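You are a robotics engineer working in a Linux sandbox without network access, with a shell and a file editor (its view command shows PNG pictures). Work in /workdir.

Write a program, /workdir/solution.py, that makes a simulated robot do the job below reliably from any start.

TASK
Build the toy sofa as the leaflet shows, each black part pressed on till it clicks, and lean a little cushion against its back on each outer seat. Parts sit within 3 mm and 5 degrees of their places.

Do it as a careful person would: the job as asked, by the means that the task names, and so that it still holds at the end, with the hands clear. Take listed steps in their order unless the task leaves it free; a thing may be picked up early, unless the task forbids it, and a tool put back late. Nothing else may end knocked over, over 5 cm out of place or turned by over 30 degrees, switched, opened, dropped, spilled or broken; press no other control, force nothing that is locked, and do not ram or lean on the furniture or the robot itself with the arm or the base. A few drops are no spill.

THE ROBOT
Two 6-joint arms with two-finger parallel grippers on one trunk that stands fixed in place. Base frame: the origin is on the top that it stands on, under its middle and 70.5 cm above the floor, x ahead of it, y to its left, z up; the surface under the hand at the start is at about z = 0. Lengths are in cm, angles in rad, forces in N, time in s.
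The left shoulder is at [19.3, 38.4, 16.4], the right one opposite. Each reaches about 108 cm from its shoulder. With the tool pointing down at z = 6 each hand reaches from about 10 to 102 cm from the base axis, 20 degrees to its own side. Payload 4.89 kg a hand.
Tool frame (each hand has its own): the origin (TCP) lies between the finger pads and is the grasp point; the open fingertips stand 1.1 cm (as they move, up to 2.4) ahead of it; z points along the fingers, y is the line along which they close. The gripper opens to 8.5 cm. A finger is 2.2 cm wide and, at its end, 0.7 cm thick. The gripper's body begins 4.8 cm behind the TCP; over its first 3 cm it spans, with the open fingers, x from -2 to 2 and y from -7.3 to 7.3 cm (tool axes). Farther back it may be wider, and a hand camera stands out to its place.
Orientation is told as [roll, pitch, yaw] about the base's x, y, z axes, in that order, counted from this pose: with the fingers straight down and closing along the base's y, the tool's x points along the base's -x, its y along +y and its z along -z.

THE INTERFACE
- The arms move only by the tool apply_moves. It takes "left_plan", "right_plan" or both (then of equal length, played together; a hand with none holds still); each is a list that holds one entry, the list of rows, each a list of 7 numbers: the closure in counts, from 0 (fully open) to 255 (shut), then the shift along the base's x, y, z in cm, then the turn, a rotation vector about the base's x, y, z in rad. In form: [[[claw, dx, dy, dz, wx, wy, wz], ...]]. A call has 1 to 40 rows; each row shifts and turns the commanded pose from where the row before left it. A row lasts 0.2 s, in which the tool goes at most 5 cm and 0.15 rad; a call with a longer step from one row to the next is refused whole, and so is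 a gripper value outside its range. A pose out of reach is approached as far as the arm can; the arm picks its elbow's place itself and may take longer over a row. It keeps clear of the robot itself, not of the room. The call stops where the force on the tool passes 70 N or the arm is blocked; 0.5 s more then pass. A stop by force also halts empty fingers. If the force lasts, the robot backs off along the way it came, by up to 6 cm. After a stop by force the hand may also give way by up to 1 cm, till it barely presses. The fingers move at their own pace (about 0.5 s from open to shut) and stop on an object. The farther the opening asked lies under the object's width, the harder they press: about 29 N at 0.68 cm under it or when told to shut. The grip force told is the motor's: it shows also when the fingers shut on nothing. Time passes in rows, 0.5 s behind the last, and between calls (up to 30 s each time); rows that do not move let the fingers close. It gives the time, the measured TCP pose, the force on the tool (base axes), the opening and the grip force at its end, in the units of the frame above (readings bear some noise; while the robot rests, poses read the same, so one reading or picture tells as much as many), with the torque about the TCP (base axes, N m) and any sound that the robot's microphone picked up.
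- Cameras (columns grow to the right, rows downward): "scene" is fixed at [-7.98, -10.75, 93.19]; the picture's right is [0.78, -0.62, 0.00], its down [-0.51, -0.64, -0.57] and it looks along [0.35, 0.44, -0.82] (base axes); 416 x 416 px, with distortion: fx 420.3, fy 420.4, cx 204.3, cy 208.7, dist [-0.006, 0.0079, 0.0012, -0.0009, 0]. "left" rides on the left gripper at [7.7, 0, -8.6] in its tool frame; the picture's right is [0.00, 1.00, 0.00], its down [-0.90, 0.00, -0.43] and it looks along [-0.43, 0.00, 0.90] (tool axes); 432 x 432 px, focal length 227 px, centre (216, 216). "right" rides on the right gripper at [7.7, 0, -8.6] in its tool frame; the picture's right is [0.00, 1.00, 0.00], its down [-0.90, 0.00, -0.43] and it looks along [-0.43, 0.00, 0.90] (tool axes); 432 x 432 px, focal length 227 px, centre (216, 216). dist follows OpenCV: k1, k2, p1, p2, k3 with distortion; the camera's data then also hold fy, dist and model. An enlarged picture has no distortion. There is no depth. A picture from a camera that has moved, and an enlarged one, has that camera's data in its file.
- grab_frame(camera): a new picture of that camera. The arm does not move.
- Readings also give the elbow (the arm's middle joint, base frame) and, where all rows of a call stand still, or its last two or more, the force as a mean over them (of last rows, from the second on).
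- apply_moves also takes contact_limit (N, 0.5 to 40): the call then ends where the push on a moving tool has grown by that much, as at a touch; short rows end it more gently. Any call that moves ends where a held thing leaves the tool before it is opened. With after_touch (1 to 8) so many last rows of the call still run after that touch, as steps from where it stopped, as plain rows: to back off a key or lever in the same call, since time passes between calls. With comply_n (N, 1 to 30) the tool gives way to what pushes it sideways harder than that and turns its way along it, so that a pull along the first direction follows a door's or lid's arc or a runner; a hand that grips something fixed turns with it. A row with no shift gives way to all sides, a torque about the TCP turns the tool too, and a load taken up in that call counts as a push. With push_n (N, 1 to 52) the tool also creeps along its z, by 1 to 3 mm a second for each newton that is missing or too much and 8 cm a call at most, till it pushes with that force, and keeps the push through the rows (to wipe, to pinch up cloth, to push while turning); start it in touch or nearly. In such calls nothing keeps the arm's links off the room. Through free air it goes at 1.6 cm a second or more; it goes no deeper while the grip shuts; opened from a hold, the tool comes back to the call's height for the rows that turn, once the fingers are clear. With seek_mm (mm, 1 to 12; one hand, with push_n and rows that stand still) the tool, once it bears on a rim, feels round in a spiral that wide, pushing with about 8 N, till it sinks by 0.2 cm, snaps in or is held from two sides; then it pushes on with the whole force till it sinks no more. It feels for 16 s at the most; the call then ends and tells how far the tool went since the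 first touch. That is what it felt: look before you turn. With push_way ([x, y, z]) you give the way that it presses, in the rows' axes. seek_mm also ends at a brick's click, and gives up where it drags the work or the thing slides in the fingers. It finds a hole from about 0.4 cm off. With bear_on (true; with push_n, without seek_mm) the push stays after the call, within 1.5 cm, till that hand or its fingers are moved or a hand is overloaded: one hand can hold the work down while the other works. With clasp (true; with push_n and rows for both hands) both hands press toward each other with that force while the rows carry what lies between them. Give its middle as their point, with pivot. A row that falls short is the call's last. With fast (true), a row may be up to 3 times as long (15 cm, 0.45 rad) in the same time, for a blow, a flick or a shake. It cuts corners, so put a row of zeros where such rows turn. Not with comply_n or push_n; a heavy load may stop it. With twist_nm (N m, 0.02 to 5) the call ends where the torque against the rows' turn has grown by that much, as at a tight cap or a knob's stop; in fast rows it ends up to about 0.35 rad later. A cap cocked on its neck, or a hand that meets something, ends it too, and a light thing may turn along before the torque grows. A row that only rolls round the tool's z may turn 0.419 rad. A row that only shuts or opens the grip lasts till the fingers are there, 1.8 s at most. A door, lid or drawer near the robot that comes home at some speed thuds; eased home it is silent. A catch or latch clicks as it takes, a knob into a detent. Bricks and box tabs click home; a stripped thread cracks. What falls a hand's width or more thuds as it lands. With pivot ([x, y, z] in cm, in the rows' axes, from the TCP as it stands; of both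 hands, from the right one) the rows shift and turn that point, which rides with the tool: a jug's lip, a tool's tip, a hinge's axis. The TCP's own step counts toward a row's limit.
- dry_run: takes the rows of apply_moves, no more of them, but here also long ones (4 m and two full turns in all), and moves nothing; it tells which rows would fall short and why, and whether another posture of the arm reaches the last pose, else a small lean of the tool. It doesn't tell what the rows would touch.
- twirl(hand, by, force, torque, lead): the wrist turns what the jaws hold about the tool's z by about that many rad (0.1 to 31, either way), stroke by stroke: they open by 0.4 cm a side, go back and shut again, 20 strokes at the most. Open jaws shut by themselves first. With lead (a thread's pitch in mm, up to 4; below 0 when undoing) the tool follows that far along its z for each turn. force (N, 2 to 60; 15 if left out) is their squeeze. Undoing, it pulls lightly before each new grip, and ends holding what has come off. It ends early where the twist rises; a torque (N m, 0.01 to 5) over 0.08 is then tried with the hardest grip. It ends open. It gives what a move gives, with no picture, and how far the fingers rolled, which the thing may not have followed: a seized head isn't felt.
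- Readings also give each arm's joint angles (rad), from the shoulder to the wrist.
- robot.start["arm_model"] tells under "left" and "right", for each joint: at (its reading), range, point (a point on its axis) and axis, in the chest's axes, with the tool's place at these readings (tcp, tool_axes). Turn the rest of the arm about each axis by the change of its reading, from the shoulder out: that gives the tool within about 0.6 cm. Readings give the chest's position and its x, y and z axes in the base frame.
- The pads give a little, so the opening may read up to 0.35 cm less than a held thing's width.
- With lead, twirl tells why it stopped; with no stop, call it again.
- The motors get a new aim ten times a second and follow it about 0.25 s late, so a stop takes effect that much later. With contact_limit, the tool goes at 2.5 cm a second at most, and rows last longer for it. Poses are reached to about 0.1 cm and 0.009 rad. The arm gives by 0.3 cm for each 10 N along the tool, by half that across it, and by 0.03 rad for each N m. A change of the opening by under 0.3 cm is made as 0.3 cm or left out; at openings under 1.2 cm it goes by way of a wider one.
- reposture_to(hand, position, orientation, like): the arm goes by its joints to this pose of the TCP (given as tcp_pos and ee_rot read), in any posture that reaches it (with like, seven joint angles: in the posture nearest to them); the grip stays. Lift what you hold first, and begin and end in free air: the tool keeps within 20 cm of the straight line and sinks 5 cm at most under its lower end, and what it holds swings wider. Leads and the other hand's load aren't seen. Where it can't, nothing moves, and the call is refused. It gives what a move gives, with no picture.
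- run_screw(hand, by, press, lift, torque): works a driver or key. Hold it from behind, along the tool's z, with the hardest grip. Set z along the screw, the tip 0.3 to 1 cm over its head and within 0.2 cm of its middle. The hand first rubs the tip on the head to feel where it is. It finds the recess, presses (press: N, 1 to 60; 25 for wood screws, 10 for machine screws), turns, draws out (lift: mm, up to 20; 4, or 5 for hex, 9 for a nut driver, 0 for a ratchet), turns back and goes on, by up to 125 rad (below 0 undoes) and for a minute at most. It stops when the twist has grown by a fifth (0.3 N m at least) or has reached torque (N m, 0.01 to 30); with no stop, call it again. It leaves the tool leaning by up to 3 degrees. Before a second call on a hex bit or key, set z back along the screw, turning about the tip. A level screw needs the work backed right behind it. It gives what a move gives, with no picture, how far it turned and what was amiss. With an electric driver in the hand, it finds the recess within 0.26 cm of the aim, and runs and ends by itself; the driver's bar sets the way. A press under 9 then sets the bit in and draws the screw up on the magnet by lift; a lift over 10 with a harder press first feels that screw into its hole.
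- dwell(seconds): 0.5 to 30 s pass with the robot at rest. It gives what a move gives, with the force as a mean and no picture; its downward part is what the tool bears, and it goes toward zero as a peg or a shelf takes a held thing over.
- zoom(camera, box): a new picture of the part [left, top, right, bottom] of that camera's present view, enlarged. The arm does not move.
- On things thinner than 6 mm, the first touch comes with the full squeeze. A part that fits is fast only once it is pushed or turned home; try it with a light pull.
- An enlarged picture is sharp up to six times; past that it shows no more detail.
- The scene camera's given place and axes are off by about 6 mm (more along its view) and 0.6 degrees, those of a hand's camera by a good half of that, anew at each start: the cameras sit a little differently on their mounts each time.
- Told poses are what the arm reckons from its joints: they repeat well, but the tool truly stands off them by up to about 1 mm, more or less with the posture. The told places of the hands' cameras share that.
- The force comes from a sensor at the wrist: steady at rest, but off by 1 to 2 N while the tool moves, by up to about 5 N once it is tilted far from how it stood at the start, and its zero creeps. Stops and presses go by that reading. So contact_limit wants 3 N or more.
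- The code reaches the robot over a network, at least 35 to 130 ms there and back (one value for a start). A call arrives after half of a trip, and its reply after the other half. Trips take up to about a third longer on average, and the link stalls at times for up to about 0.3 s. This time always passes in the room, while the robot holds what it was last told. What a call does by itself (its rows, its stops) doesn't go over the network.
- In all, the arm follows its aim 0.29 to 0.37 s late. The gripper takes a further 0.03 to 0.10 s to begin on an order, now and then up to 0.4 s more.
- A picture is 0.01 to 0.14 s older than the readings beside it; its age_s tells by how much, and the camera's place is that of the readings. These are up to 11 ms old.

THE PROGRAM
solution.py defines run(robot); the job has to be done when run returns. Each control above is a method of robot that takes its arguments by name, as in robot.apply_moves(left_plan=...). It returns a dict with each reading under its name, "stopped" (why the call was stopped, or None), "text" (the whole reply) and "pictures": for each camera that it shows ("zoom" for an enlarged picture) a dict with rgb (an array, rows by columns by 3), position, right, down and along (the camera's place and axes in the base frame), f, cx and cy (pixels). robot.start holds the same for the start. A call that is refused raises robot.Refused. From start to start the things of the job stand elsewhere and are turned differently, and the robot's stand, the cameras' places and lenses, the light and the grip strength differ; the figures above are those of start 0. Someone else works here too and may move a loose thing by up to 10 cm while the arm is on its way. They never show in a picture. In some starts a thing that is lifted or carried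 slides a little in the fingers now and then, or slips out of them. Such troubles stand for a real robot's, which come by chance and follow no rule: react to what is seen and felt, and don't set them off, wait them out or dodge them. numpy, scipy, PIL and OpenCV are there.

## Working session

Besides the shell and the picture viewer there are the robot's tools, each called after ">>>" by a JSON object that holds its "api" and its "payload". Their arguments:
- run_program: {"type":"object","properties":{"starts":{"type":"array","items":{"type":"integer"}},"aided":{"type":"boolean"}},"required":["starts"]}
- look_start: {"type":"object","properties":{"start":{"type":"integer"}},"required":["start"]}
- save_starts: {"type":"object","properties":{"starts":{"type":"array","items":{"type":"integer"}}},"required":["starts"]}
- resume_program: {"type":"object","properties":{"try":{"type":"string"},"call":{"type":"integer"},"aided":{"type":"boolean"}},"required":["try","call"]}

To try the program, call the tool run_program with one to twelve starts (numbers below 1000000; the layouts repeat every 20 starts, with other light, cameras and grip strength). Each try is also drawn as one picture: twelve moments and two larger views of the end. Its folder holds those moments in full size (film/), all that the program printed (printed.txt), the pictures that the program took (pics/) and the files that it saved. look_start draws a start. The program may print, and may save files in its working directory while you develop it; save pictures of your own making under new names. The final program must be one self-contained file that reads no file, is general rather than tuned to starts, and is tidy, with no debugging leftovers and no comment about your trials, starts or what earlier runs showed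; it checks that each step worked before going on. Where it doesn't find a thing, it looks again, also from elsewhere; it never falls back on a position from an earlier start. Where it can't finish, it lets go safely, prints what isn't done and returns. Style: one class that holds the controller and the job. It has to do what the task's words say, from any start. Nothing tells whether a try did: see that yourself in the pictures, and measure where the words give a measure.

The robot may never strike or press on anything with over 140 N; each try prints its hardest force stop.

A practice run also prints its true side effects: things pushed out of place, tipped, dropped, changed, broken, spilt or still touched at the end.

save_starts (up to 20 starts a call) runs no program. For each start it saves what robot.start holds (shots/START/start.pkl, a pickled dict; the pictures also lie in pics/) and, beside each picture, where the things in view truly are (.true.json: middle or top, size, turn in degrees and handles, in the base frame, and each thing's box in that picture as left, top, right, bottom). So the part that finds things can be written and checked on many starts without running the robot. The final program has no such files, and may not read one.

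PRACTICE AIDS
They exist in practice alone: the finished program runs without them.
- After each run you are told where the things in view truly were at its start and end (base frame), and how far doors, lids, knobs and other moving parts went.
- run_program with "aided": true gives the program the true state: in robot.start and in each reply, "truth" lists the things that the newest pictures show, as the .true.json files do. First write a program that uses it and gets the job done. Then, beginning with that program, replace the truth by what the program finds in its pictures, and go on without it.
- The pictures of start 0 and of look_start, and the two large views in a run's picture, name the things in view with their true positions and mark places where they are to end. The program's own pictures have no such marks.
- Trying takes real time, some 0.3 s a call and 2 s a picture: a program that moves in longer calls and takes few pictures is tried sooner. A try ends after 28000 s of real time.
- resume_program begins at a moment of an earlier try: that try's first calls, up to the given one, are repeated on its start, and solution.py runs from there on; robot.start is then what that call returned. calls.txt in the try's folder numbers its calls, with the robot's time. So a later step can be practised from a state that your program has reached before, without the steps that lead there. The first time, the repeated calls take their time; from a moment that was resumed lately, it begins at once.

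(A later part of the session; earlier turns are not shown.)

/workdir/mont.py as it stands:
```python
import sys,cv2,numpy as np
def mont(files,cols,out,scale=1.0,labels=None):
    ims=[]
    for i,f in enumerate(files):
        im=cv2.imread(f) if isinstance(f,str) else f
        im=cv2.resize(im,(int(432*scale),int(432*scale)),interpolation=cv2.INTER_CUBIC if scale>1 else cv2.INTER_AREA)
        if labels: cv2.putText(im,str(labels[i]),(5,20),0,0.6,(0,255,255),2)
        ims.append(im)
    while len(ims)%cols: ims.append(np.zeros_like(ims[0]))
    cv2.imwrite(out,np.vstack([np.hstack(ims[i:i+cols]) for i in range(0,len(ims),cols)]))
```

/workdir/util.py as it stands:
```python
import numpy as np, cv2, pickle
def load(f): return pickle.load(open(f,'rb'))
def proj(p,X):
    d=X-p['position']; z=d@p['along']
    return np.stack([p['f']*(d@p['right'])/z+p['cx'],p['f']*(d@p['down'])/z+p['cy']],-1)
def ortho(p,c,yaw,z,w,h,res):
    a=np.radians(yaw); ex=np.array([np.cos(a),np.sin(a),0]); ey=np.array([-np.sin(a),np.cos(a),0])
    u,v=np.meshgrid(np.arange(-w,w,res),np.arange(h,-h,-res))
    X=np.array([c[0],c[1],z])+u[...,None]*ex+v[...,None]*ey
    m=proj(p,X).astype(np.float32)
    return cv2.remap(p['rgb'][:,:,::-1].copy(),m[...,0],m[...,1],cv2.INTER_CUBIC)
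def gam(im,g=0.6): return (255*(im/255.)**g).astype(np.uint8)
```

```bash
cd /workdir; mkdir -p data; for d in runs/00[567]_start*; do s=${d##*start}; cp $d/data.pkl data/$s.pkl; done; ls data | wc -l
grep -hv '^ok' runs/00[567]_start*/log.txt | sed 's/hand would fall short//; s/; no clear.*//' | cut -c1-150; grep -h '^ok' runs/00[567]_start*/log.txt | wc -l; python3 - <<'E'
from mont import *
from util import *
ims=[];lab=[]
for s in range(20):
    d=load(f'data/{s}.pkl')
    v=[x for x in d['shots'] if x['tag']=='survey'][0 if s%2 else 3]
    ims.append(v['data']['rgb'][:,:,::-1].copy()); lab.append(s)
mont(ims,5,'v/a.png',.75,lab)
E
```

```text
20
dry right [31. 27. 20.] right : row 21 (row 21: the arm would meet the other arm; short by 0.1 cm and 0.105 rad
dry left [21. 36. 14.] left : row 21 (row 21: the arm would meet the robot's body; short by 0.7 cm and 0.122 rad
dry left [23. 34. 14.] left : row 8 (row 8: the arm would meet the robot's body; short by 0.7 cm and 0.052 rad
dry left [24. 35. 14.] left : row 16, 17, 18, 19, 20, 21, 22, 23, 24, 25, 26, 27, 28, 29 (row 16: the arm would meet the robot's body; short by 0.1 cm
dry left [13. 24. 15.] left : row 5, 6, 7, 8, 9, 10, 11, 12, 13, 14, 15, 16, 17, 18, 19, 20, 21, 22, 23, 24, 25, 26, 27, 28, 29 (row 5: the arm would 
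dry left [23. 29. 14.] left : row 8, 9, 10, 11, 12, 13, 14, 15, 16, 17, 18, 19, 20, 21 (row 8: the arm would meet the robot's body; short by 0.1 cm an
noroute left [29. 35. 48.]
dry left [26. 38. 15.] left : row 18, 19, 20, 21, 22, 23, 24, 25, 26, 27, 28, 29 (row 18: the arm would meet the robot's body; short by 0.0 cm and 0.0
dry right [42. 25. 15.] right : row 4, 5, 6, 7, 8, 9, 10, 11, 12 (row 4: the arm would meet the other arm; short by 1.1 cm and 0.122 rad; another post
dry right [39. 24. 15.] right : row 6, 7, 8, 9, 10, 11, 12, 13, 14, 15, 16, 17, 18, 19, 20, 21 (row 6: the arm would meet the other arm; short by 0.8 
dry right [40. 25. 15.] right : row 2, 3, 4, 5, 6, 7, 8, 9 (row 2: the arm would meet the other arm; short by 1.5 cm and 0.087 rad; another posture of
noroute right [37. 26. 15.]
dry left [ 9. 59. 14.] left : row 5, 6, 7, 8, 9, 10, 11, 12, 13, 14, 15, 16, 17, 18, 19, 20, 21, 22, 23 (row 5: the arm would meet the robot's body; s
dry left [ 8. 62. 13.] left : row 7, 8, 9, 10, 11, 12, 13, 14, 15, 16, 17, 18, 19, 20, 21 (row 7: the arm would meet the robot's body; short by 0.1 cm
noroute left [-3. 12. 14.]
dry left [22. 30. 14.] left : row 27 (row 27: the arm would meet the robot's body; short by 1.9 cm and 0.0 rad
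dry left [24. 39. 14.] left : row 15, 16, 17, 18, 19, 20 (row 15: the arm would meet the robot's body; short by 0.3 cm and 0.07 rad
dry left [26. 38. 14.] left : row 17, 18, 19, 20, 21 (row 17: the arm would meet the robot's body; short by 0.0 cm and 0.087 rad
dry left [25. 37. 14.] left : row 5 (row 5: the arm would meet the robot's body; short by 1.8 cm and 0.07 rad
dry right [36. 27. 20.] right : row 16 (row 16: the arm would meet the other arm; short by 0.8 cm and 0.07 rad
dry right [35. 26. 20.] right : row 18, 19, 20, 21 (row 18: the arm would meet the other arm; short by 0.1 cm and 0.052 rad
dry left [21. 34. 14.] left : row 2, 3, 4, 5, 6, 7, 8, 9, 10, 11, 12 (row 2: the arm would meet the robot's body; short by 0.5 cm and 0.105 rad; anoth
noroute right [22. 19. 13.]
dry left [18. 55. 14.] left : row 2, 3, 4, 5, 6, 7, 8, 9, 10, 11, 12, 13, 14, 15, 16, 17, 18, 19, 20, 21 (row 2: the arm would meet the robot's body; 
dry left [25. 35. 14.] left : row 31, 32 (row 31: the arm would meet the robot's body; short by 0.4 cm and 0.122 rad; another posture of the arm reach
dry right [18. 15. 14.] right : row 18, 19, 20, 21 (row 18: the arm would meet the other arm; short by 0.0 cm and 0.087 rad
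dry right [27. 20. 14.] right : row 31, 32, 33, 34 (row 31: the arm would meet the other arm; short by 0.1 cm and 0.052 rad
dry right [27. 18. 14.] right : row 19, 20, 21 (row 19: the arm would meet the other arm; short by 0.1 cm and 0.122 rad
dry left [13. 22. 13.] left : row 18, 19, 20 (row 18: the arm would meet the robot's body; short by 1.8 cm and 0.105 rad
dry left [23. 31. 14.] left : row 15, 16 (row 15: the arm would meet the robot's body; short by 0.9 cm and 0.122 rad
dry left [26. 36. 14.] left : row 7, 8, 9, 10, 11, 12, 13, 14, 15, 16, 17, 18, 19, 20, 21 (row 7: the arm would meet the robot's body; short by 0.0 cm
dry left [25. 35. 14.] left : row 4, 5, 6, 7, 8, 9, 10, 11, 12, 13, 14, 15, 16, 17, 18, 19, 20, 21 (row 4: the arm would meet the robot's body; short 
dry left [28. 34. 14.] left : row 4, 5, 6, 7, 8, 9, 10, 11, 12, 13, 14, 15, 16, 17, 18, 19, 20, 21 (row 4: the arm would meet the robot's body; short 
609
```

View /workdir/v/a.png

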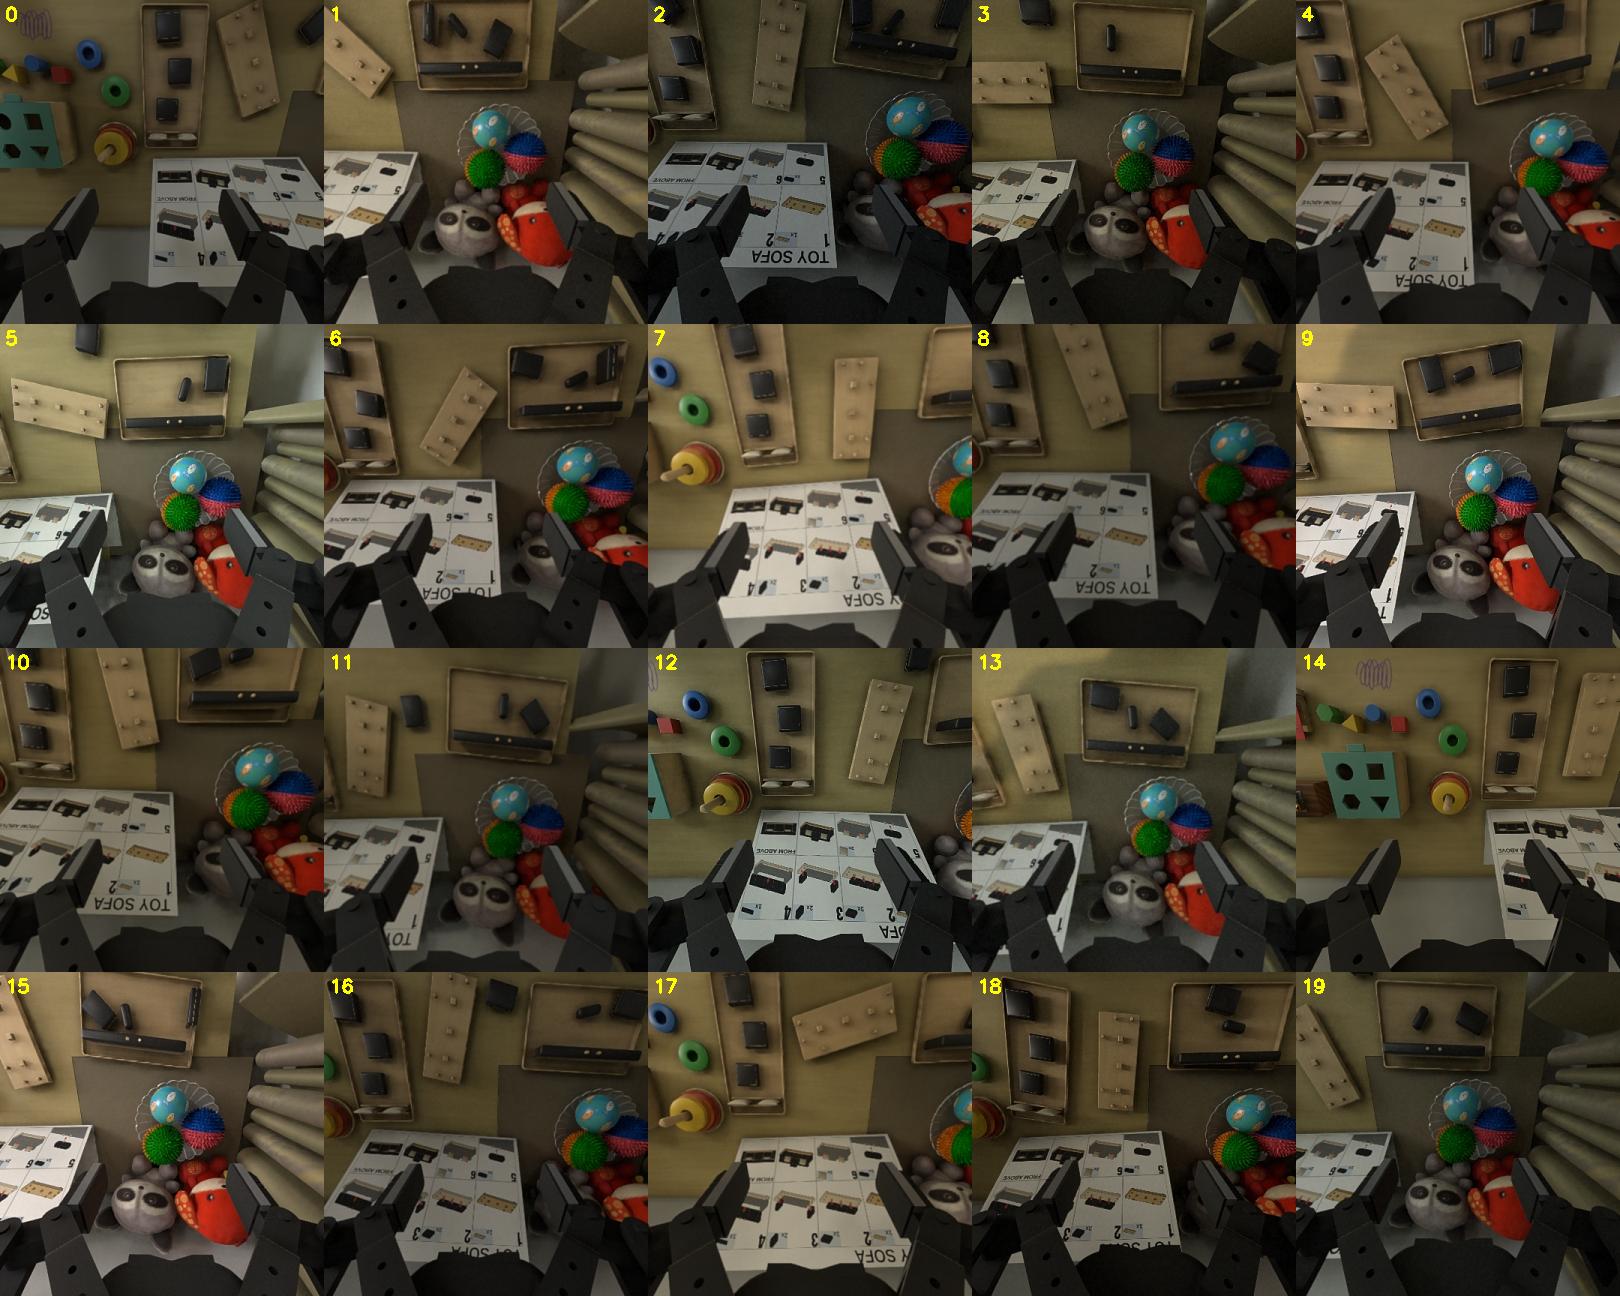

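```bash
cd /workdir && ls -la && ls src runs | head -60
```

```text
total 80
drwxr-xr-x  9 agent agent  4096 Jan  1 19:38 .
drwxr-xr-x 22 root  root   4096 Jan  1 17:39 ..
-rw-r--r--  1 agent agent  3878 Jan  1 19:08 collect.py
drwxr-xr-x  2 agent agent  4096 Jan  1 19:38 data
-rw-r--r--  1 agent agent  3679 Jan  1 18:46 lib0.py
-rw-r--r--  1 agent agent  4090 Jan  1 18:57 meas.py
-rw-r--r--  1 agent agent   541 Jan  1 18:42 mont.py
drwxr-xr-x  2 agent agent  4096 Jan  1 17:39 pics
drwxr-xr-x 25 agent agent  4096 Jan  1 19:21 runs
drwxr-xr-x 22 agent agent  4096 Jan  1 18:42 shots
-rw-r--r--  1 agent agent 20125 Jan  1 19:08 solution.py
drwxr-xr-x  2 agent agent  4096 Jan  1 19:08 src
drwxr-xr-x  3 agent agent  4096 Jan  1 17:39 start0
-rw-r--r--  1 agent agent   650 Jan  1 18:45 util.py
drwxr-xr-x  2 agent agent  4096 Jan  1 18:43 v
runs:
002_start18
003_start18
004_start18
005_start0
005_start2
006_start1
006_start10
006_start3
006_start4
006_start5
006_start6
006_start7
006_start8
006_start9
007_start11
007_start12
007_start13
007_start14
007_start15
007_start16
007_start17
007_start18
007_start19

src:
a_geom.py
d_motion.py
```

```bash
cd /workdir && cat src/a_geom.py && cat src/d_motion.py
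```

```text
"""Builds the toy sofa with two arms and their hand cameras. Lengths are in cm, angles in rad."""
import itertools
from types import SimpleNamespace as Record

import cv2
import numpy as np
from scipy.spatial.transform import Rotation

# ---------------------------------------------------------------- poses

HANDS = ("right", "left")
UP = np.array([0.0, 0.0, 1.0])
FINGERS_DOWN = np.diag([-1.0, 1.0, -1.0])
MIRROR = np.diag([1.0, -1.0, 1.0, 1.0])


def pose(position=(0, 0, 0), rotation=None):
    matrix = np.eye(4)
    matrix[:3, 3] = position
    if rotation is not None:
        matrix[:3, :3] = rotation
    return matrix


def spin(vector):
    return cv2.Rodrigues(np.asarray(vector, float))[0]


def spin_of(rotation):
    return Rotation.from_matrix(rotation).as_rotvec()


def flat_pose(x, y, z, yaw):
    return pose((x, y, z), spin(UP * yaw))


def yaw_of(matrix):
    return np.arctan2(matrix[1, 0], matrix[0, 0])


def inverse(matrix):
    return pose(-matrix[:3, :3].T @ matrix[:3, 3], matrix[:3, :3].T)


def carry(matrix, points):
    return np.asarray(points, float) @ matrix[:3, :3].T + matrix[:3, 3]


def shifted(matrix, shift):
    return pose(matrix[:3, 3] + shift, matrix[:3, :3])


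def unit(vector):
    return vector / (np.linalg.norm(vector, axis=-1, keepdims=True) + 1e-12)


def apart(a, b):
    """Distance and angle between two poses."""
    cosine = (np.trace(a[:3, :3].T @ b[:3, :3]) - 1) / 2
    return np.linalg.norm(a[:3, 3] - b[:3, 3]), np.arccos(np.clip(cosine, -1, 1))


def line(a, b, step=4.5, turn=0.13):
    """The poses on the straight way from a to b, without a."""
    shift, twist = b[:3, 3] - a[:3, 3], spin_of(b[:3, :3] @ a[:3, :3].T)
    count = int(max(1, np.ceil(np.linalg.norm(shift) / step), np.ceil(np.linalg.norm(twist) / turn)))
    return [pose(a[:3, 3] + shift * k / count, spin(twist * k / count) @ a[:3, :3]) for k in range(1, count + 1)]


def box_distance(points, place, half):
    """Signed distance of points from a box."""
    excess = np.abs((points - place[:3, 3]) @ place[:3, :3]) - half
    return np.linalg.norm(np.maximum(excess, 0), axis=-1) + np.minimum(excess.max(-1), 0)


CORNERS = np.array(list(itertools.product((-1.0, 1.0), repeat=3)))

# ---------------------------------------------------------------- the robot's body

# The right arm's measures; the left arm is its mirror image.
SHOULDER = np.array([6.0, -42.0, 16.4])
UPPER_ARM, FOREARM, SIDE_STEP, WRIST_STEP, TOOL_LENGTH = 42.5, 39.2, 13.4, 10.0, 24.2
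JOINT_LOW = np.array([-2.9, -1.55, 0.25, -1.05, 0.35, -2.98])
JOINT_HIGH = np.array([2.9, 1.85, 2.82, 4.6, 2.79, 2.98])
CAMERA_PLACE = np.array([7.7, 0.0, -8.6])
CAMERA_ALONG = np.array([-0.4305, 0.0, 0.9026])
FULL_OPENING = 8.5
MAST = np.array([[0, 0, 3, 5.2], [0, 0, 9, 4.5], [6, 0, 13.5, 3.6], [0, 0, 14, 4], [-6, 0, 13.5, 3.6]]
                + [[-0.33 * k, 0, 15 + k, 3.2] for k in range(4, 70, 4)])


def joints_for(hand, tool):
    """Joint angles for a tool pose with the elbow up, or None if it is out of reach."""
    if hand == "left":
        tool = MIRROR @ tool @ MIRROR
    (xx, _, zx, px), (xy, _, zy, py), (xz, _, zz, pz) = tool[:3].tolist()
    dx, dy, dz = (px - TOOL_LENGTH * zx - SHOULDER[0], py - TOOL_LENGTH * zy - SHOULDER[1],
                  pz - TOOL_LENGTH * zz - SHOULDER[2])
    radius = np.hypot(dx, dy)
    if radius < SIDE_STEP + 2.5:
        return None
    pan = np.arctan2(dy, dx) - np.arcsin(SIDE_STEP / radius)
    c, s = np.cos(pan), np.sin(pan)
    z_out, z_side, x_out, x_side = zx * c + zy * s, zy * c - zx * s, xx * c + xy * s, xy * c - xx * s
    pitch = np.arctan2(-z_out, -zz)
    cp, sp = np.cos(pitch), np.sin(pitch)
    out, high = dx * c + dy * s - WRIST_STEP * cp, dz + WRIST_STEP * sp
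    cosine = (out ** 2 + high ** 2 - UPPER_ARM ** 2 - FOREARM ** 2) / (2 * UPPER_ARM * FOREARM)
    if abs(cosine) > 1:
        return None
    elbow = np.arccos(cosine)
    lift = np.arctan2(out, high) - np.arctan2(FOREARM * np.sin(elbow), UPPER_ARM + FOREARM * cosine)
    side = np.arccos(np.clip(z_side, -1, 1))
    roll = np.arctan2(x_side * np.sin(side) + z_side * (x_out * sp + xz * cp), xz * sp - x_out * cp)
    angles = np.array([pan, lift, elbow, lift + elbow - pitch, side, roll])
    return angles if np.all(angles > JOINT_LOW) and np.all(angles < JOINT_HIGH) else None


def arm_shape(hand, angles):
    """Tool poses (N, 4, 4) and the arm's covering spheres (N, M, 4) for rows of joint angles."""
    pan, lift, elbow, wrist, side, roll = np.atleast_2d(angles).T[:, :, None]
    out = np.hstack([np.cos(pan), np.sin(pan), 0 * pan])
    left = np.hstack([-np.sin(pan), np.cos(pan), 0 * pan])
    pitch = lift + elbow - wrist
    link = np.cos(pitch) * out - np.sin(pitch) * UP
    z = np.cos(side) * left - np.sin(side) * (np.sin(pitch) * out + np.cos(pitch) * UP)
    x = -np.cos(roll) * link - np.sin(roll) * np.cross(z, link)
    top = SHOULDER + 0 * out
    bend = top + UPPER_ARM * (np.sin(lift) * out + np.cos(lift) * UP)
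    end = bend + FOREARM * (np.sin(lift + elbow) * out + np.cos(lift + elbow) * UP)
    centre = end + SIDE_STEP * left + WRIST_STEP * link
    tools = np.tile(np.eye(4), (len(out), 1, 1))
    tools[:, :3] = np.stack([x, np.cross(z, x), z, centre + TOOL_LENGTH * z], -1)
    balls = [(top - 13 * UP, 7.6), (top - 6 * UP, 6.2), (top + UP, 6.3), (top + 7 * left, 6.1), (top + 14.5 * left, 6.4)]
    balls += [(top + 13.8 * left + (bend - top) * k / 7, 6.2 if k in (1, 7) else 5.2) for k in range(1, 8)]
    balls += [(bend + 7 * left, 6.0), (bend + left, 6.0)]
    balls += [(bend + 0.7 * left + (end - bend) * k / 7, 4.6) for k in range(1, 7)]
    balls += [(end + k * left, 4.5) for k in (-1, 6.5, SIDE_STEP)]
    balls += [(centre - k * link, 4.5) for k in (11.5, 5)] + [(centre + k * z, 4.5) for k in (-1.5, 4, 9)]
    spheres = np.stack([np.hstack([place, np.full((len(out), 1), radius)]) for place, radius in balls], 1)
    if hand == "left":
        return MIRROR @ tools @ MIRROR, spheres * [1, -1, 1, 1]
    return tools, spheres


TRUNK_SPHERES, WRIST_SPHERES = 12, 20   # the spheres up to the elbow, and from the wrist on


def tip_reach(opening):
    """How far the fingertips stand ahead of the TCP."""
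    return 1.1 + 5.715 * (np.sqrt(1 - (opening / 11.43 - 0.11) ** 2) - 0.774)


def hand_spheres(opening):
    """Covering spheres of the gripper and its camera in the tool's frame; the first 18 are the pads."""
    y, tip = opening / 2, tip_reach(opening)
    pads = [[x, s * (y + 0.38), tip - z, 0.38] for s in (-1, 1) for z in (0.38, 1.4, 2.6) for x in (-0.72, 0, 0.72)]
    links = [row for s in (-1, 1) for row in
             ([0, s * (y + 0.9), tip - 4.4, 1.4], [0, s * (y + 1.1), -5.6, 2.0], [0, s * 3.6, -8.0, 2.3])]
    body = [[0, 0, -8.8, 4.0], [0, 0, -12, 4.2], [7.9, 0, -9.8, 2.9], [5, 0, -11.5, 2.2]]
    return np.array(pads + links + body)


PAD_SPHERES = 18


def box_spheres(half, radius=0.9):
    """Spheres that fill a box."""
    axes = [np.linspace(radius - h, h - radius, max(2, int(2 * h / 1.3))) for h in half]
    return np.array([[x, y, z, radius] for x in axes[0] for y in axes[1] for z in axes[2]])


def moved_spheres(tools, spheres):
    centres = spheres[:, :3] @ tools[:, :3, :3].transpose(0, 2, 1) + tools[:, None, :3, 3]
    return np.concatenate([centres, np.broadcast_to(spheres[:, 3:], centres.shape[:2] + (1,))], -1)


def sphere_gap(a, b):
    """Least gap between two sets of spheres, for each pose of a path."""
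    a, b = a[..., :, None, :], b[..., None, :, :]
    return (np.linalg.norm(a[..., :3] - b[..., :3], axis=-1) - a[..., 3] - b[..., 3]).min((-1, -2))


class Trouble(Exception):
    """A step did not work; the job looks again and tries anew."""


class SofaBuilder:
    """Controls the two arms and does the job."""

    def __init__(self, robot):
        self.robot = robot
        self.now = dict(robot.start)
        self.opening = {hand: FULL_OPENING for hand in HANDS}   # as last asked for
        self.mount = {hand: np.zeros(6) for hand in HANDS}      # each camera's error on its mount
        self.load = {hand: None for hand in HANDS}              # the part that each hand holds
        self.things = []
        self.zone = None
        self.heard = ""

    # ------------------------------------------------------------ readings and plain moves

    def tool(self, hand):
        turn = Rotation.from_euler("xyz", self.now[hand + "_ee_rot"]).as_matrix()
        return pose(self.now[hand + "_tcp_pos"], turn @ FINGERS_DOWN)

    def joints(self, hand):
        return np.delete(self.now[hand + "_joint angles"], 2)

    def width(self, hand):
        return self.now[hand + "_grip_width"]

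    def rows(self, hand, poses):
        claw = int(round(255 * (1 - self.opening[hand] / FULL_OPENING)))
        return [[claw, *(b[:3, 3] - a[:3, 3]).tolist(), *spin_of(b[:3, :3] @ a[:3, :3].T).tolist()]
                for a, b in zip([self.tool(hand)] + poses, poses)]

    def follow(self, hand, poses, rest=0, **options):
        """Moves the tool through the poses; gives the reason if the move was stopped."""
        rows = self.rows(hand, poses + (poses[-1:] or [self.tool(hand)]) * rest)
        for first in range(0, len(rows), 40):
            reply = self.robot.apply_moves(**{hand + "_plan": [rows[first:first + 40]]}, **options)
            self.now.update(reply)
            self.heard += str(reply.get("heard", ""))
            if reply["stopped"]:
                return reply["stopped"]
        return None

    def set_opening(self, hand, opening):
        self.opening[hand] = float(np.clip(opening, 0, FULL_OPENING))
        return self.follow(hand, [], rest=2)

    # ------------------------------------------------------------ keeping clear

    def body(self, hand, angles=None, opening=None, grip=None):
        """Spheres of an arm and of its hand with what it holds; grip is (part, its pose in the tool)."""
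        tools, arm = arm_shape(hand, self.joints(hand) if angles is None else angles)
        spheres = hand_spheres(min(self.width(hand), FULL_OPENING) if opening is None else opening)
        if grip is not None:
            filling = box_spheres(grip[0].half)
            spheres = np.vstack([spheres, np.c_[carry(grip[1], filling[:, :3]), filling[:, 3]]])
        return arm, moved_spheres(tools, spheres)

    def obstacles(self, without=()):
        return [(thing.pose @ pose(middle), half) for thing in self.things
                if not any(thing is other for other in without) for middle, half in solids(thing)]

    def room_gap(self, spheres):
        """Gap to what may stand outside the zone in which the parts lie: toys, the leaflet, a curtain."""
        x, y, z, radius = np.moveaxis(spheres, -1, 0)
        if self.zone is None:
            return (z - radius - TALLEST_THING).min(-1)
        outside = (spheres[..., :2] @ self.zone.normals.T - self.zone.limits).max(-1)
        above = z - np.clip(15 + 0.9 * outside, 15, TALLEST_THING)
        beside = np.minimum(np.maximum(self.zone.left + 9 - y, 23 - x), self.zone.left + 22 - y)
        return (np.minimum(np.maximum(-outside, above), beside) - radius).min(-1)

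    def clearance(self, hand, angles, opening, boxes, grip=None, margin=0.0, other_arm=True):
        """For each row of joint angles, the room that is left beyond the margin."""
        arm, gripper = self.body(hand, angles, opening, grip)
        moving = np.concatenate([arm[:, TRUNK_SPHERES:], gripper], 1)
        every = np.concatenate([arm[:, 3:TRUNK_SPHERES], moving], 1)
        gap = (every[..., 2] - every[..., 3]).min(-1)
        for place, half in boxes:
            gap = np.minimum(gap, (box_distance(every[..., :3], place, half) - every[..., 3]).min(-1))
        front = np.concatenate([arm[:, -2:], gripper], 1)
        other = HANDS[hand == "right"]
        fixed = np.concatenate(self.body(other), 1)[0]
        gaps = [gap - margin, self.room_gap(moving), sphere_gap(every, MAST) - 0.5,
                sphere_gap(every, fixed if other_arm else fixed[:5]) - 1.0,
                sphere_gap(front, arm[:, :WRIST_SPHERES]) - 0.3,
                sphere_gap(arm[:, WRIST_SPHERES + 1:], arm[:, :TRUNK_SPHERES])]
        return np.min(gaps, 0)

    def grip_of(self, hand):
        part = self.load[hand]
        return None if part is None else (part, part.in_tool)

    # ------------------------------------------------------------ ways through the air

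    def route(self, hand, goal):
        """Tool poses of a free way to the goal, or None."""
        start, end = self.joints(hand), joints_for(hand, goal)
        if end is None:
            return None
        boxes, grip = self.obstacles([self.load[hand]]), self.grip_of(hand)
        opening = self.width(hand) if grip else max(self.width(hand), self.opening[hand])

        def room(angles):
            return self.clearance(hand, angles, min(opening, FULL_OPENING), boxes, grip, margin=1.2)

        def raised(tool, by):
            outward = unit(np.r_[(tool[:2, 3] - SHOULDER[:2] * [1, 1 if hand == "right" else -1]), 0])
            return [angles for angles in (joints_for(hand, shifted(tool, UP * by + outward * by * k))
                                          for k in (0, 0.4, -0.5)) if angles is not None][:1]

        needed = min(0.0, room(np.array([start, end])).min()) - 0.15
        choices = [[]]
        for by in (3, 7, 12, 20):
            first, last = raised(self.tool(hand), by), raised(goal, by)
            choices += [first, last, first + last]
        for by in (5, 15):
            first, last = raised(self.tool(hand), by), raised(goal, by)
            for share in (0.0, 0.5, 1.0):
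                blend = start + (end - start) * share
                high = np.array([blend[0], 0.1, 1.35, 1.45, np.pi / 2, blend[5]])
                choices.append(first + [high] + last)
        for between in choices:
            stations = [start] + between + [end]
            pieces = []
            for a, b in zip(stations, stations[1:]):
                tools = arm_shape(hand, np.linspace(a, b, 9))[0]
                shift, turn = np.max([apart(p, q) for p, q in zip(tools, tools[1:])], 0) * 8
                pieces.append(np.linspace(a, b, 2 + int(max(shift / 3.8, turn / 0.13, np.abs(b - a).max() / 0.16)))[1:])
            angles = np.vstack(pieces)
            halfway = (angles + np.vstack([start, angles[:-1]])) / 2
            if room(angles).min() >= needed and room(halfway).min() >= needed:
                return list(arm_shape(hand, angles)[0][:-1]) + [goal]
        return None

    def reachable(self, hand, poses):
        """Asks the robot whether it would get through the poses."""
        stride = len(poses) // 38 + 1
        reply = self.robot.dry_run(**{hand + "_plan": [self.rows(hand, poses[::-1][::stride][::-1])]})
        return "fall short" not in reply["text"] or reply["text"].startswith("no ")

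    def travel(self, hand, goal, then=(), rest=2):
        """Goes to the goal on a free way; False, without moving, if there is none or `then` is out of reach."""
        way = self.route(hand, goal)
        if way is None or not self.reachable(hand, way + list(then)):
            return False
        stopped = self.follow(hand, way, rest=rest)
        if stopped:
            raise Trouble(f"the {hand} hand was stopped on its way: {stopped}")
        return True

    def picture(self, hand, around=None):
        """A picture of a hand's camera, enlarged around the given points."""
        if around is None:
            reply = self.robot.grab_frame(camera=hand)
        else:
            pixels = project(nominal_view(self.tool(hand)), around)
            half = np.clip(np.ptp(pixels, axis=0).max() / 2 + 6, 36, 216)
            u, v = np.clip((pixels.min(0) + pixels.max(0)) / 2, half, 432 - half)
            reply = self.robot.zoom(camera=hand, box=[float(k) for k in (u - half, v - half, u + half, v + half)])
        self.now.update(reply)
        data = reply["pictures"][hand if around is None else "zoom"]
        bodies = [np.concatenate(self.body(side), 1)[0] for side in HANDS if side != hand]
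        return make_view(data, hand, self.tool(hand), self.width(hand), self.mount[hand],
                         np.vstack(bodies + [self.body(hand)[0][0, :WRIST_SPHERES], MAST]))
```

```bash
cd /workdir && cat collect.py && cat meas.py && cat util.py && cat mont.py
```

```text
TALLEST_THING=28.0
import pickle
def solids(t): return [(np.zeros(3),t.half)]
def nominal_view(T):
    a=CAMERA_ALONG; Rc=T[:3,:3]@np.stack([[0,1,0],np.cross(a,[0,1,0]),a],1)
    return Record(place=carry(T,CAMERA_PLACE),axes=Rc,f=226.6,centre=np.array([215.5,215.5]))
def project(v,X):
    d=(X-v.place)@v.axes; return d[...,:2]/d[...,2:]*v.f+v.centre
def make_view(data,hand,tool,width,mount,spheres): return dict(data=data,hand=hand,tool=tool,width=width,spheres=spheres)
def down(x,y,z,yaw=0,pitch=0): return pose((x,y,z),spin(UP*yaw)@spin([0,pitch,0])@FINGERS_DOWN)
def run(robot):
    b=SofaBuilder(robot); log=open('log.txt','w'); truth={}; shots=[]
    def note(r):
        for t in r.get('truth',[]): truth[(t['name'],tuple(np.round(np.array(t['centre'])/3)))]=t
    note(robot.start)
    def shot(h,tag,around=None):
        v=b.picture(h,around); v['tag']=tag; shots.append(v); note(b.now)
    def go(h,T):
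        w=b.route(h,T)
        if w is None: print('noroute',h,T[:3,3].round(),file=log); return False
        r=robot.dry_run(**{h+'_plan':[b.rows(h,w[::-1][::len(w)//38+1][::-1])]})
        if 'would fall short' in r['text']: print('dry',h,T[:3,3].round(),r['text'],file=log); return False
        s=b.follow(h,w,rest=2); print('ok',h,len(w),np.round(apart(T,b.tool(h)),3),s,r['text'][:60],file=log); return True
    for h in HANDS: b.follow(h,line(b.tool(h),shifted(b.tool(h),[-3,0,38-b.tool(h)[2,3]])))
    for T in (down(42,32,38,0,.1),down(30,36,38,np.pi/2,.1),down(29,35,38,0,.1)):
        if go('left',T): shot('left','survey')
    for T in (down(45,10,38,0,.1),down(24,8,38,0,.1),down(24,-18,38,0,.1),down(45,-18,38,0,.1)):
        if go('right',T): shot('right','survey')
    fr=[t for t in truth.values() if 'frame' in t['name']][0]
    if fr['centre'][1]>20:
        for T in (down(32,62,38,0,.1),down(16,68,38,0,.1)):
            if go('left',T): shot('left','survey')
    job=[t for t in truth.values() if t['name'].startswith('toy') and 'leaflet' not in t['name']]
    for t in job:
        s=np.array(t['size'])/2
        if t['tilt']==90: s=s[[2,1,0]] if 'arm' in t['name'] else s[[0,2,1]]
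        b.things.append(Record(name=t['name'],pose=flat_pose(*t['centre'],np.radians(t['yaw'])),half=s))
    pts=np.vstack([carry(t.pose,CORNERS*t.half) for t in b.things])[:,:2]; pts=np.vstack([pts,pts*[0,1]])
    an=np.arange(16)*np.pi/8; N=np.c_[np.cos(an),np.sin(an)]
    b.zone=Record(normals=N,limits=(pts@N.T).max(0)+6,left=pts[:,1].max()+2)
    parks={'right':down(36,-38,42),'left':down(29,35,48) if fr['centre'][1]<20 else down(22,66,45)}
    rng=np.random.default_rng(int(fr['centre'][0]*10)); done={id(t):0 for t in b.things}
    for h in HANDS:
        o=HANDS[h=='right']; go(o,parks[o])
        for t in sorted(b.things,key=lambda t:t.pose[1,3]):
            if h=='right' and t.pose[1,3]>(12 if fr['centre'][1]<20 else 31): continue
            az0=rng.uniform(0,6.28); last=None
            for az in az0+np.arange(12)*np.pi/6*5:
                if done[id(t)]>=2: break
                if last is not None and abs((az-last+np.pi)%(2*np.pi)-np.pi)<1: continue
                big=t.half.max()>6
                for pitch in (0,-.25,.25,-.5):
                    T=down(0,0,0,az,pitch); ray=T[:3,:3]@spin([0,.2 if big else .05,0])@CAMERA_ALONG
                    T[:3,3]=t.pose[:3,3]-ray*(28 if big else 23)-T[:3,:3]@CAMERA_PLACE
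                    q=joints_for(h,T)
                    if q is None or b.clearance(h,q,8.5,b.obstacles(),margin=1.5)[0]<0: continue
                    if go(h,T):
                        shot(h,(t.name,t.pose[:3,3].tolist()),carry(t.pose,CORNERS*(t.half+1.2))); done[id(t)]+=1; last=az; break
    print([(t.name[-5:],done[id(t)]) for t in b.things if done[id(t)]<2],len(job))
    go('left',parks['left'])
    pickle.dump(dict(shots=shots,truth=list(truth.values())),open('data.pkl','wb')); log.close()
import numpy as np, cv2
from util import *
from scipy.spatial.transform import Rotation as Rot
from scipy.optimize import least_squares
from scipy.ndimage import map_coordinates
def cam(p,he):
    tp,Rt=p['tcp']; Rc=np.stack([p['right'],p['down'],p['along']],1)
    return p['position']+Rt@he[:3], Rt@Rot.from_rotvec(he[3:]).as_matrix()@Rt.T@Rc
def pr(p,he,X):
    C,R=cam(p,he); d=(X-C)@R
    return d[:,:2]/d[:,2:]*p['f']+[p['cx']-.5,p['cy']-.5]
def sq(c,hx,hy,z,n,sides=range(4)):
    P=[];T=[]
    t=(np.arange(n)+.5)/n*2-1; t*=.85 if n<8 else .97
    for k in sides:
        nx,ny=[(1,0),(0,1),(-1,0),(0,-1)][k]
        P.append(np.stack([c[0]+nx*hx+abs(ny)*t*hx,c[1]+ny*hy+abs(nx)*t*hy,z+0*t],1)); T.append(np.tile([-ny,nx,0],(n,1)))
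    return P,T
def model(g,C):
    P=[];T=[]
    vis=[k for k,(nx,ny) in enumerate([(1,0),(0,1),(-1,0),(0,-1)]) if nx*C[0]+ny*C[1]>(11.1 if nx else 4.7)+3]
    hid=[k for k,(nx,ny) in enumerate([(1,0),(0,1),(-1,0),(0,-1)]) if nx*C[0]+ny*C[1]<(11.1 if nx else 4.7)]
    a,b=sq((0,0),11.1-g['bv'],4.7-g['bv'],-g['bv'],24,hid);P+=a;T+=b
    a,b=sq((0,0),11.1-g['bv'],4.7-g['bv'],-g['th'],24,vis);P+=a;T+=b
    for x in(-1,0,1):
        a,b=sq((x*g['sx'],g['sy']),g['w2'],g['w2'],g['sh'],5);P+=a;T+=b
    an=np.arange(12)*np.pi/6
    for s in(-1,1):
        for c,h in(((s*g['ax'],g['ay']+g['ad']),g['rh']),((s*g['ax'],g['ay']-g['ad']),g['rh']),((s*g['bx'],g['by']),g['bh'])):
            P.append(np.stack([c[0]+g['r2']*np.cos(an),c[1]+g['r2']*np.sin(an),h+0*an],1));T.append(np.stack([-np.sin(an),np.cos(an),0*an],1))
    return np.vstack(P),np.vstack(T).astype(float)
def search(p,uv,n,L):
    if 'L' not in p: p['L']=np.log(cv2.GaussianBlur(p['rgb'].astype(np.float32),(0,0),.6)+8)
    s=np.arange(-L-1,L+1.01,.5); t=np.stack([-n[:,1],n[:,0]],1); pf=0
    for k in(-1,0,1):
        q=(uv[:,None]+s[None,:,None]*n[:,None]+k*t[:,None]).astype(np.float32)
        pf=pf+cv2.remap(p['L'],q[...,0],q[...,1],cv2.INTER_LINEAR,borderMode=cv2.BORDER_REPLICATE)/3
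    g=np.linalg.norm(pf[:,2:]-pf[:,:-2],axis=2); s=s[1:-1]
    pk=(g[:,1:-1]>=g[:,2:])&(g[:,1:-1]>g[:,:-2]); sc=g[:,1:-1]*pk*np.exp(-.5*(s[1:-1]/(L*.6))**2)
    i=sc.argmax(1)+1; r=np.arange(len(i)); a,b,c=g[r,i-1],g[r,i],g[r,i+1]
    off=s[i]+.5*np.clip(.5*(a-c)/(a-2*b+c-1e-9),-1,1)
    ok=(sc.max(1)>.03)&(uv>3).all(1)&(uv<428).all(1)
    return off,ok*np.minimum(b/.1,1)
if __name__=='__main__':
    ps=[load(f'runs/003_start18/f{i}.pkl') for i in range(10)]
    g=dict(bv=.03,th=1.3,sx=5.8,sy=-.6,w2=.45,sh=1.1,ax=9.95,ay=-1.1,ad=1.8,rh=1.3,bh=1.3,bx=6.0,by=3.5,r2=.25)
    keys=list(g); x=np.r_[36.36,5.57,2.2,np.radians(175.17),.03,-.165,-.36,np.radians([.39,.17,.09]),[g[k] for k in keys]]
    def world(x,p,C=None):
        g=dict(zip(keys,x[10:])); R=Rot.from_euler('z',x[3]).as_matrix()
        if C is None: C=(p['position']-x[:3])@R
        P,T=model(g,C); return P@R.T+x[:3],T@R.T,C
    for it,(Lc,free) in enumerate([(.12,99),(.12,99),(.12,99),(.1,99),(.08,99),(.08,99),(.06,99)]):
        obs=[]
        for p in ps:
            P,T,C=world(x,p); uv=pr(p,x[4:10],P); t=pr(p,x[4:10],P+.01*T)-uv; t/=np.linalg.norm(t,axis=1)[:,None]; n=np.stack([t[:,1],-t[:,0]],1)
            k=p['f']/24; off,w=search(p,uv,n,max(2,Lc*k)); obs.append((p,C,uv+off[:,None]*n,n,w/k))
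        def res(y):
            xx=x.copy(); xx[:len(y)]=y
            return np.concatenate([((pr(p,xx[4:10],world(xx,p,C)[0])-q)*n).sum(1)*w for p,C,q,n,w in obs]+[[(xx[2]-2.2)*.1]])
        r=least_squares(res,x[:free],loss='cauchy',f_scale=Lc/4,max_nfev=15); x[:len(r.x)]=r.x
        print(it,np.median(np.abs(r.fun[r.fun!=0])).round(4),x[:3].round(3),np.degrees(x[3]).round(2),x[4:7].round(3),np.degrees(x[7:10]).round(2))
    print(dict(zip(keys,x[10:].round(3).tolist())))
    ims=[]
    for i in(1,2,7,8):
        p=ps[i]; im=gam(cv2.resize(p['rgb'][:,:,::-1],None,fx=1.5,fy=1.5,interpolation=cv2.INTER_CUBIC))
        for u in pr(p,x[4:10],world(x,p)[0]): cv2.circle(im,tuple(np.round((u+.5)*1.5-.5).astype(int).tolist()),0,(0,0,255),-1)
        ims.append(im)
    cv2.imwrite('v/a.png',np.hstack(ims[1:3]))
import numpy as np, cv2, pickle
def load(f): return pickle.load(open(f,'rb'))
def proj(p,X):
    d=X-p['position']; z=d@p['along']
    return np.stack([p['f']*(d@p['right'])/z+p['cx'],p['f']*(d@p['down'])/z+p['cy']],-1)
def ortho(p,c,yaw,z,w,h,res):
    a=np.radians(yaw); ex=np.array([np.cos(a),np.sin(a),0]); ey=np.array([-np.sin(a),np.cos(a),0])
    u,v=np.meshgrid(np.arange(-w,w,res),np.arange(h,-h,-res))
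    X=np.array([c[0],c[1],z])+u[...,None]*ex+v[...,None]*ey
    m=proj(p,X).astype(np.float32)
    return cv2.remap(p['rgb'][:,:,::-1].copy(),m[...,0],m[...,1],cv2.INTER_CUBIC)
def gam(im,g=0.6): return (255*(im/255.)**g).astype(np.uint8)
import sys,cv2,numpy as np
def mont(files,cols,out,scale=1.0,labels=None):
    ims=[]
    for i,f in enumerate(files):
        im=cv2.imread(f) if isinstance(f,str) else f
        im=cv2.resize(im,(int(432*scale),int(432*scale)),interpolation=cv2.INTER_CUBIC if scale>1 else cv2.INTER_AREA)
        if labels: cv2.putText(im,str(labels[i]),(5,20),0,0.6,(0,255,255),2)
        ims.append(im)
    while len(ims)%cols: ims.append(np.zeros_like(ims[0]))
    cv2.imwrite(out,np.vstack([np.hstack(ims[i:i+cols]) for i in range(0,len(ims),cols)]))
```

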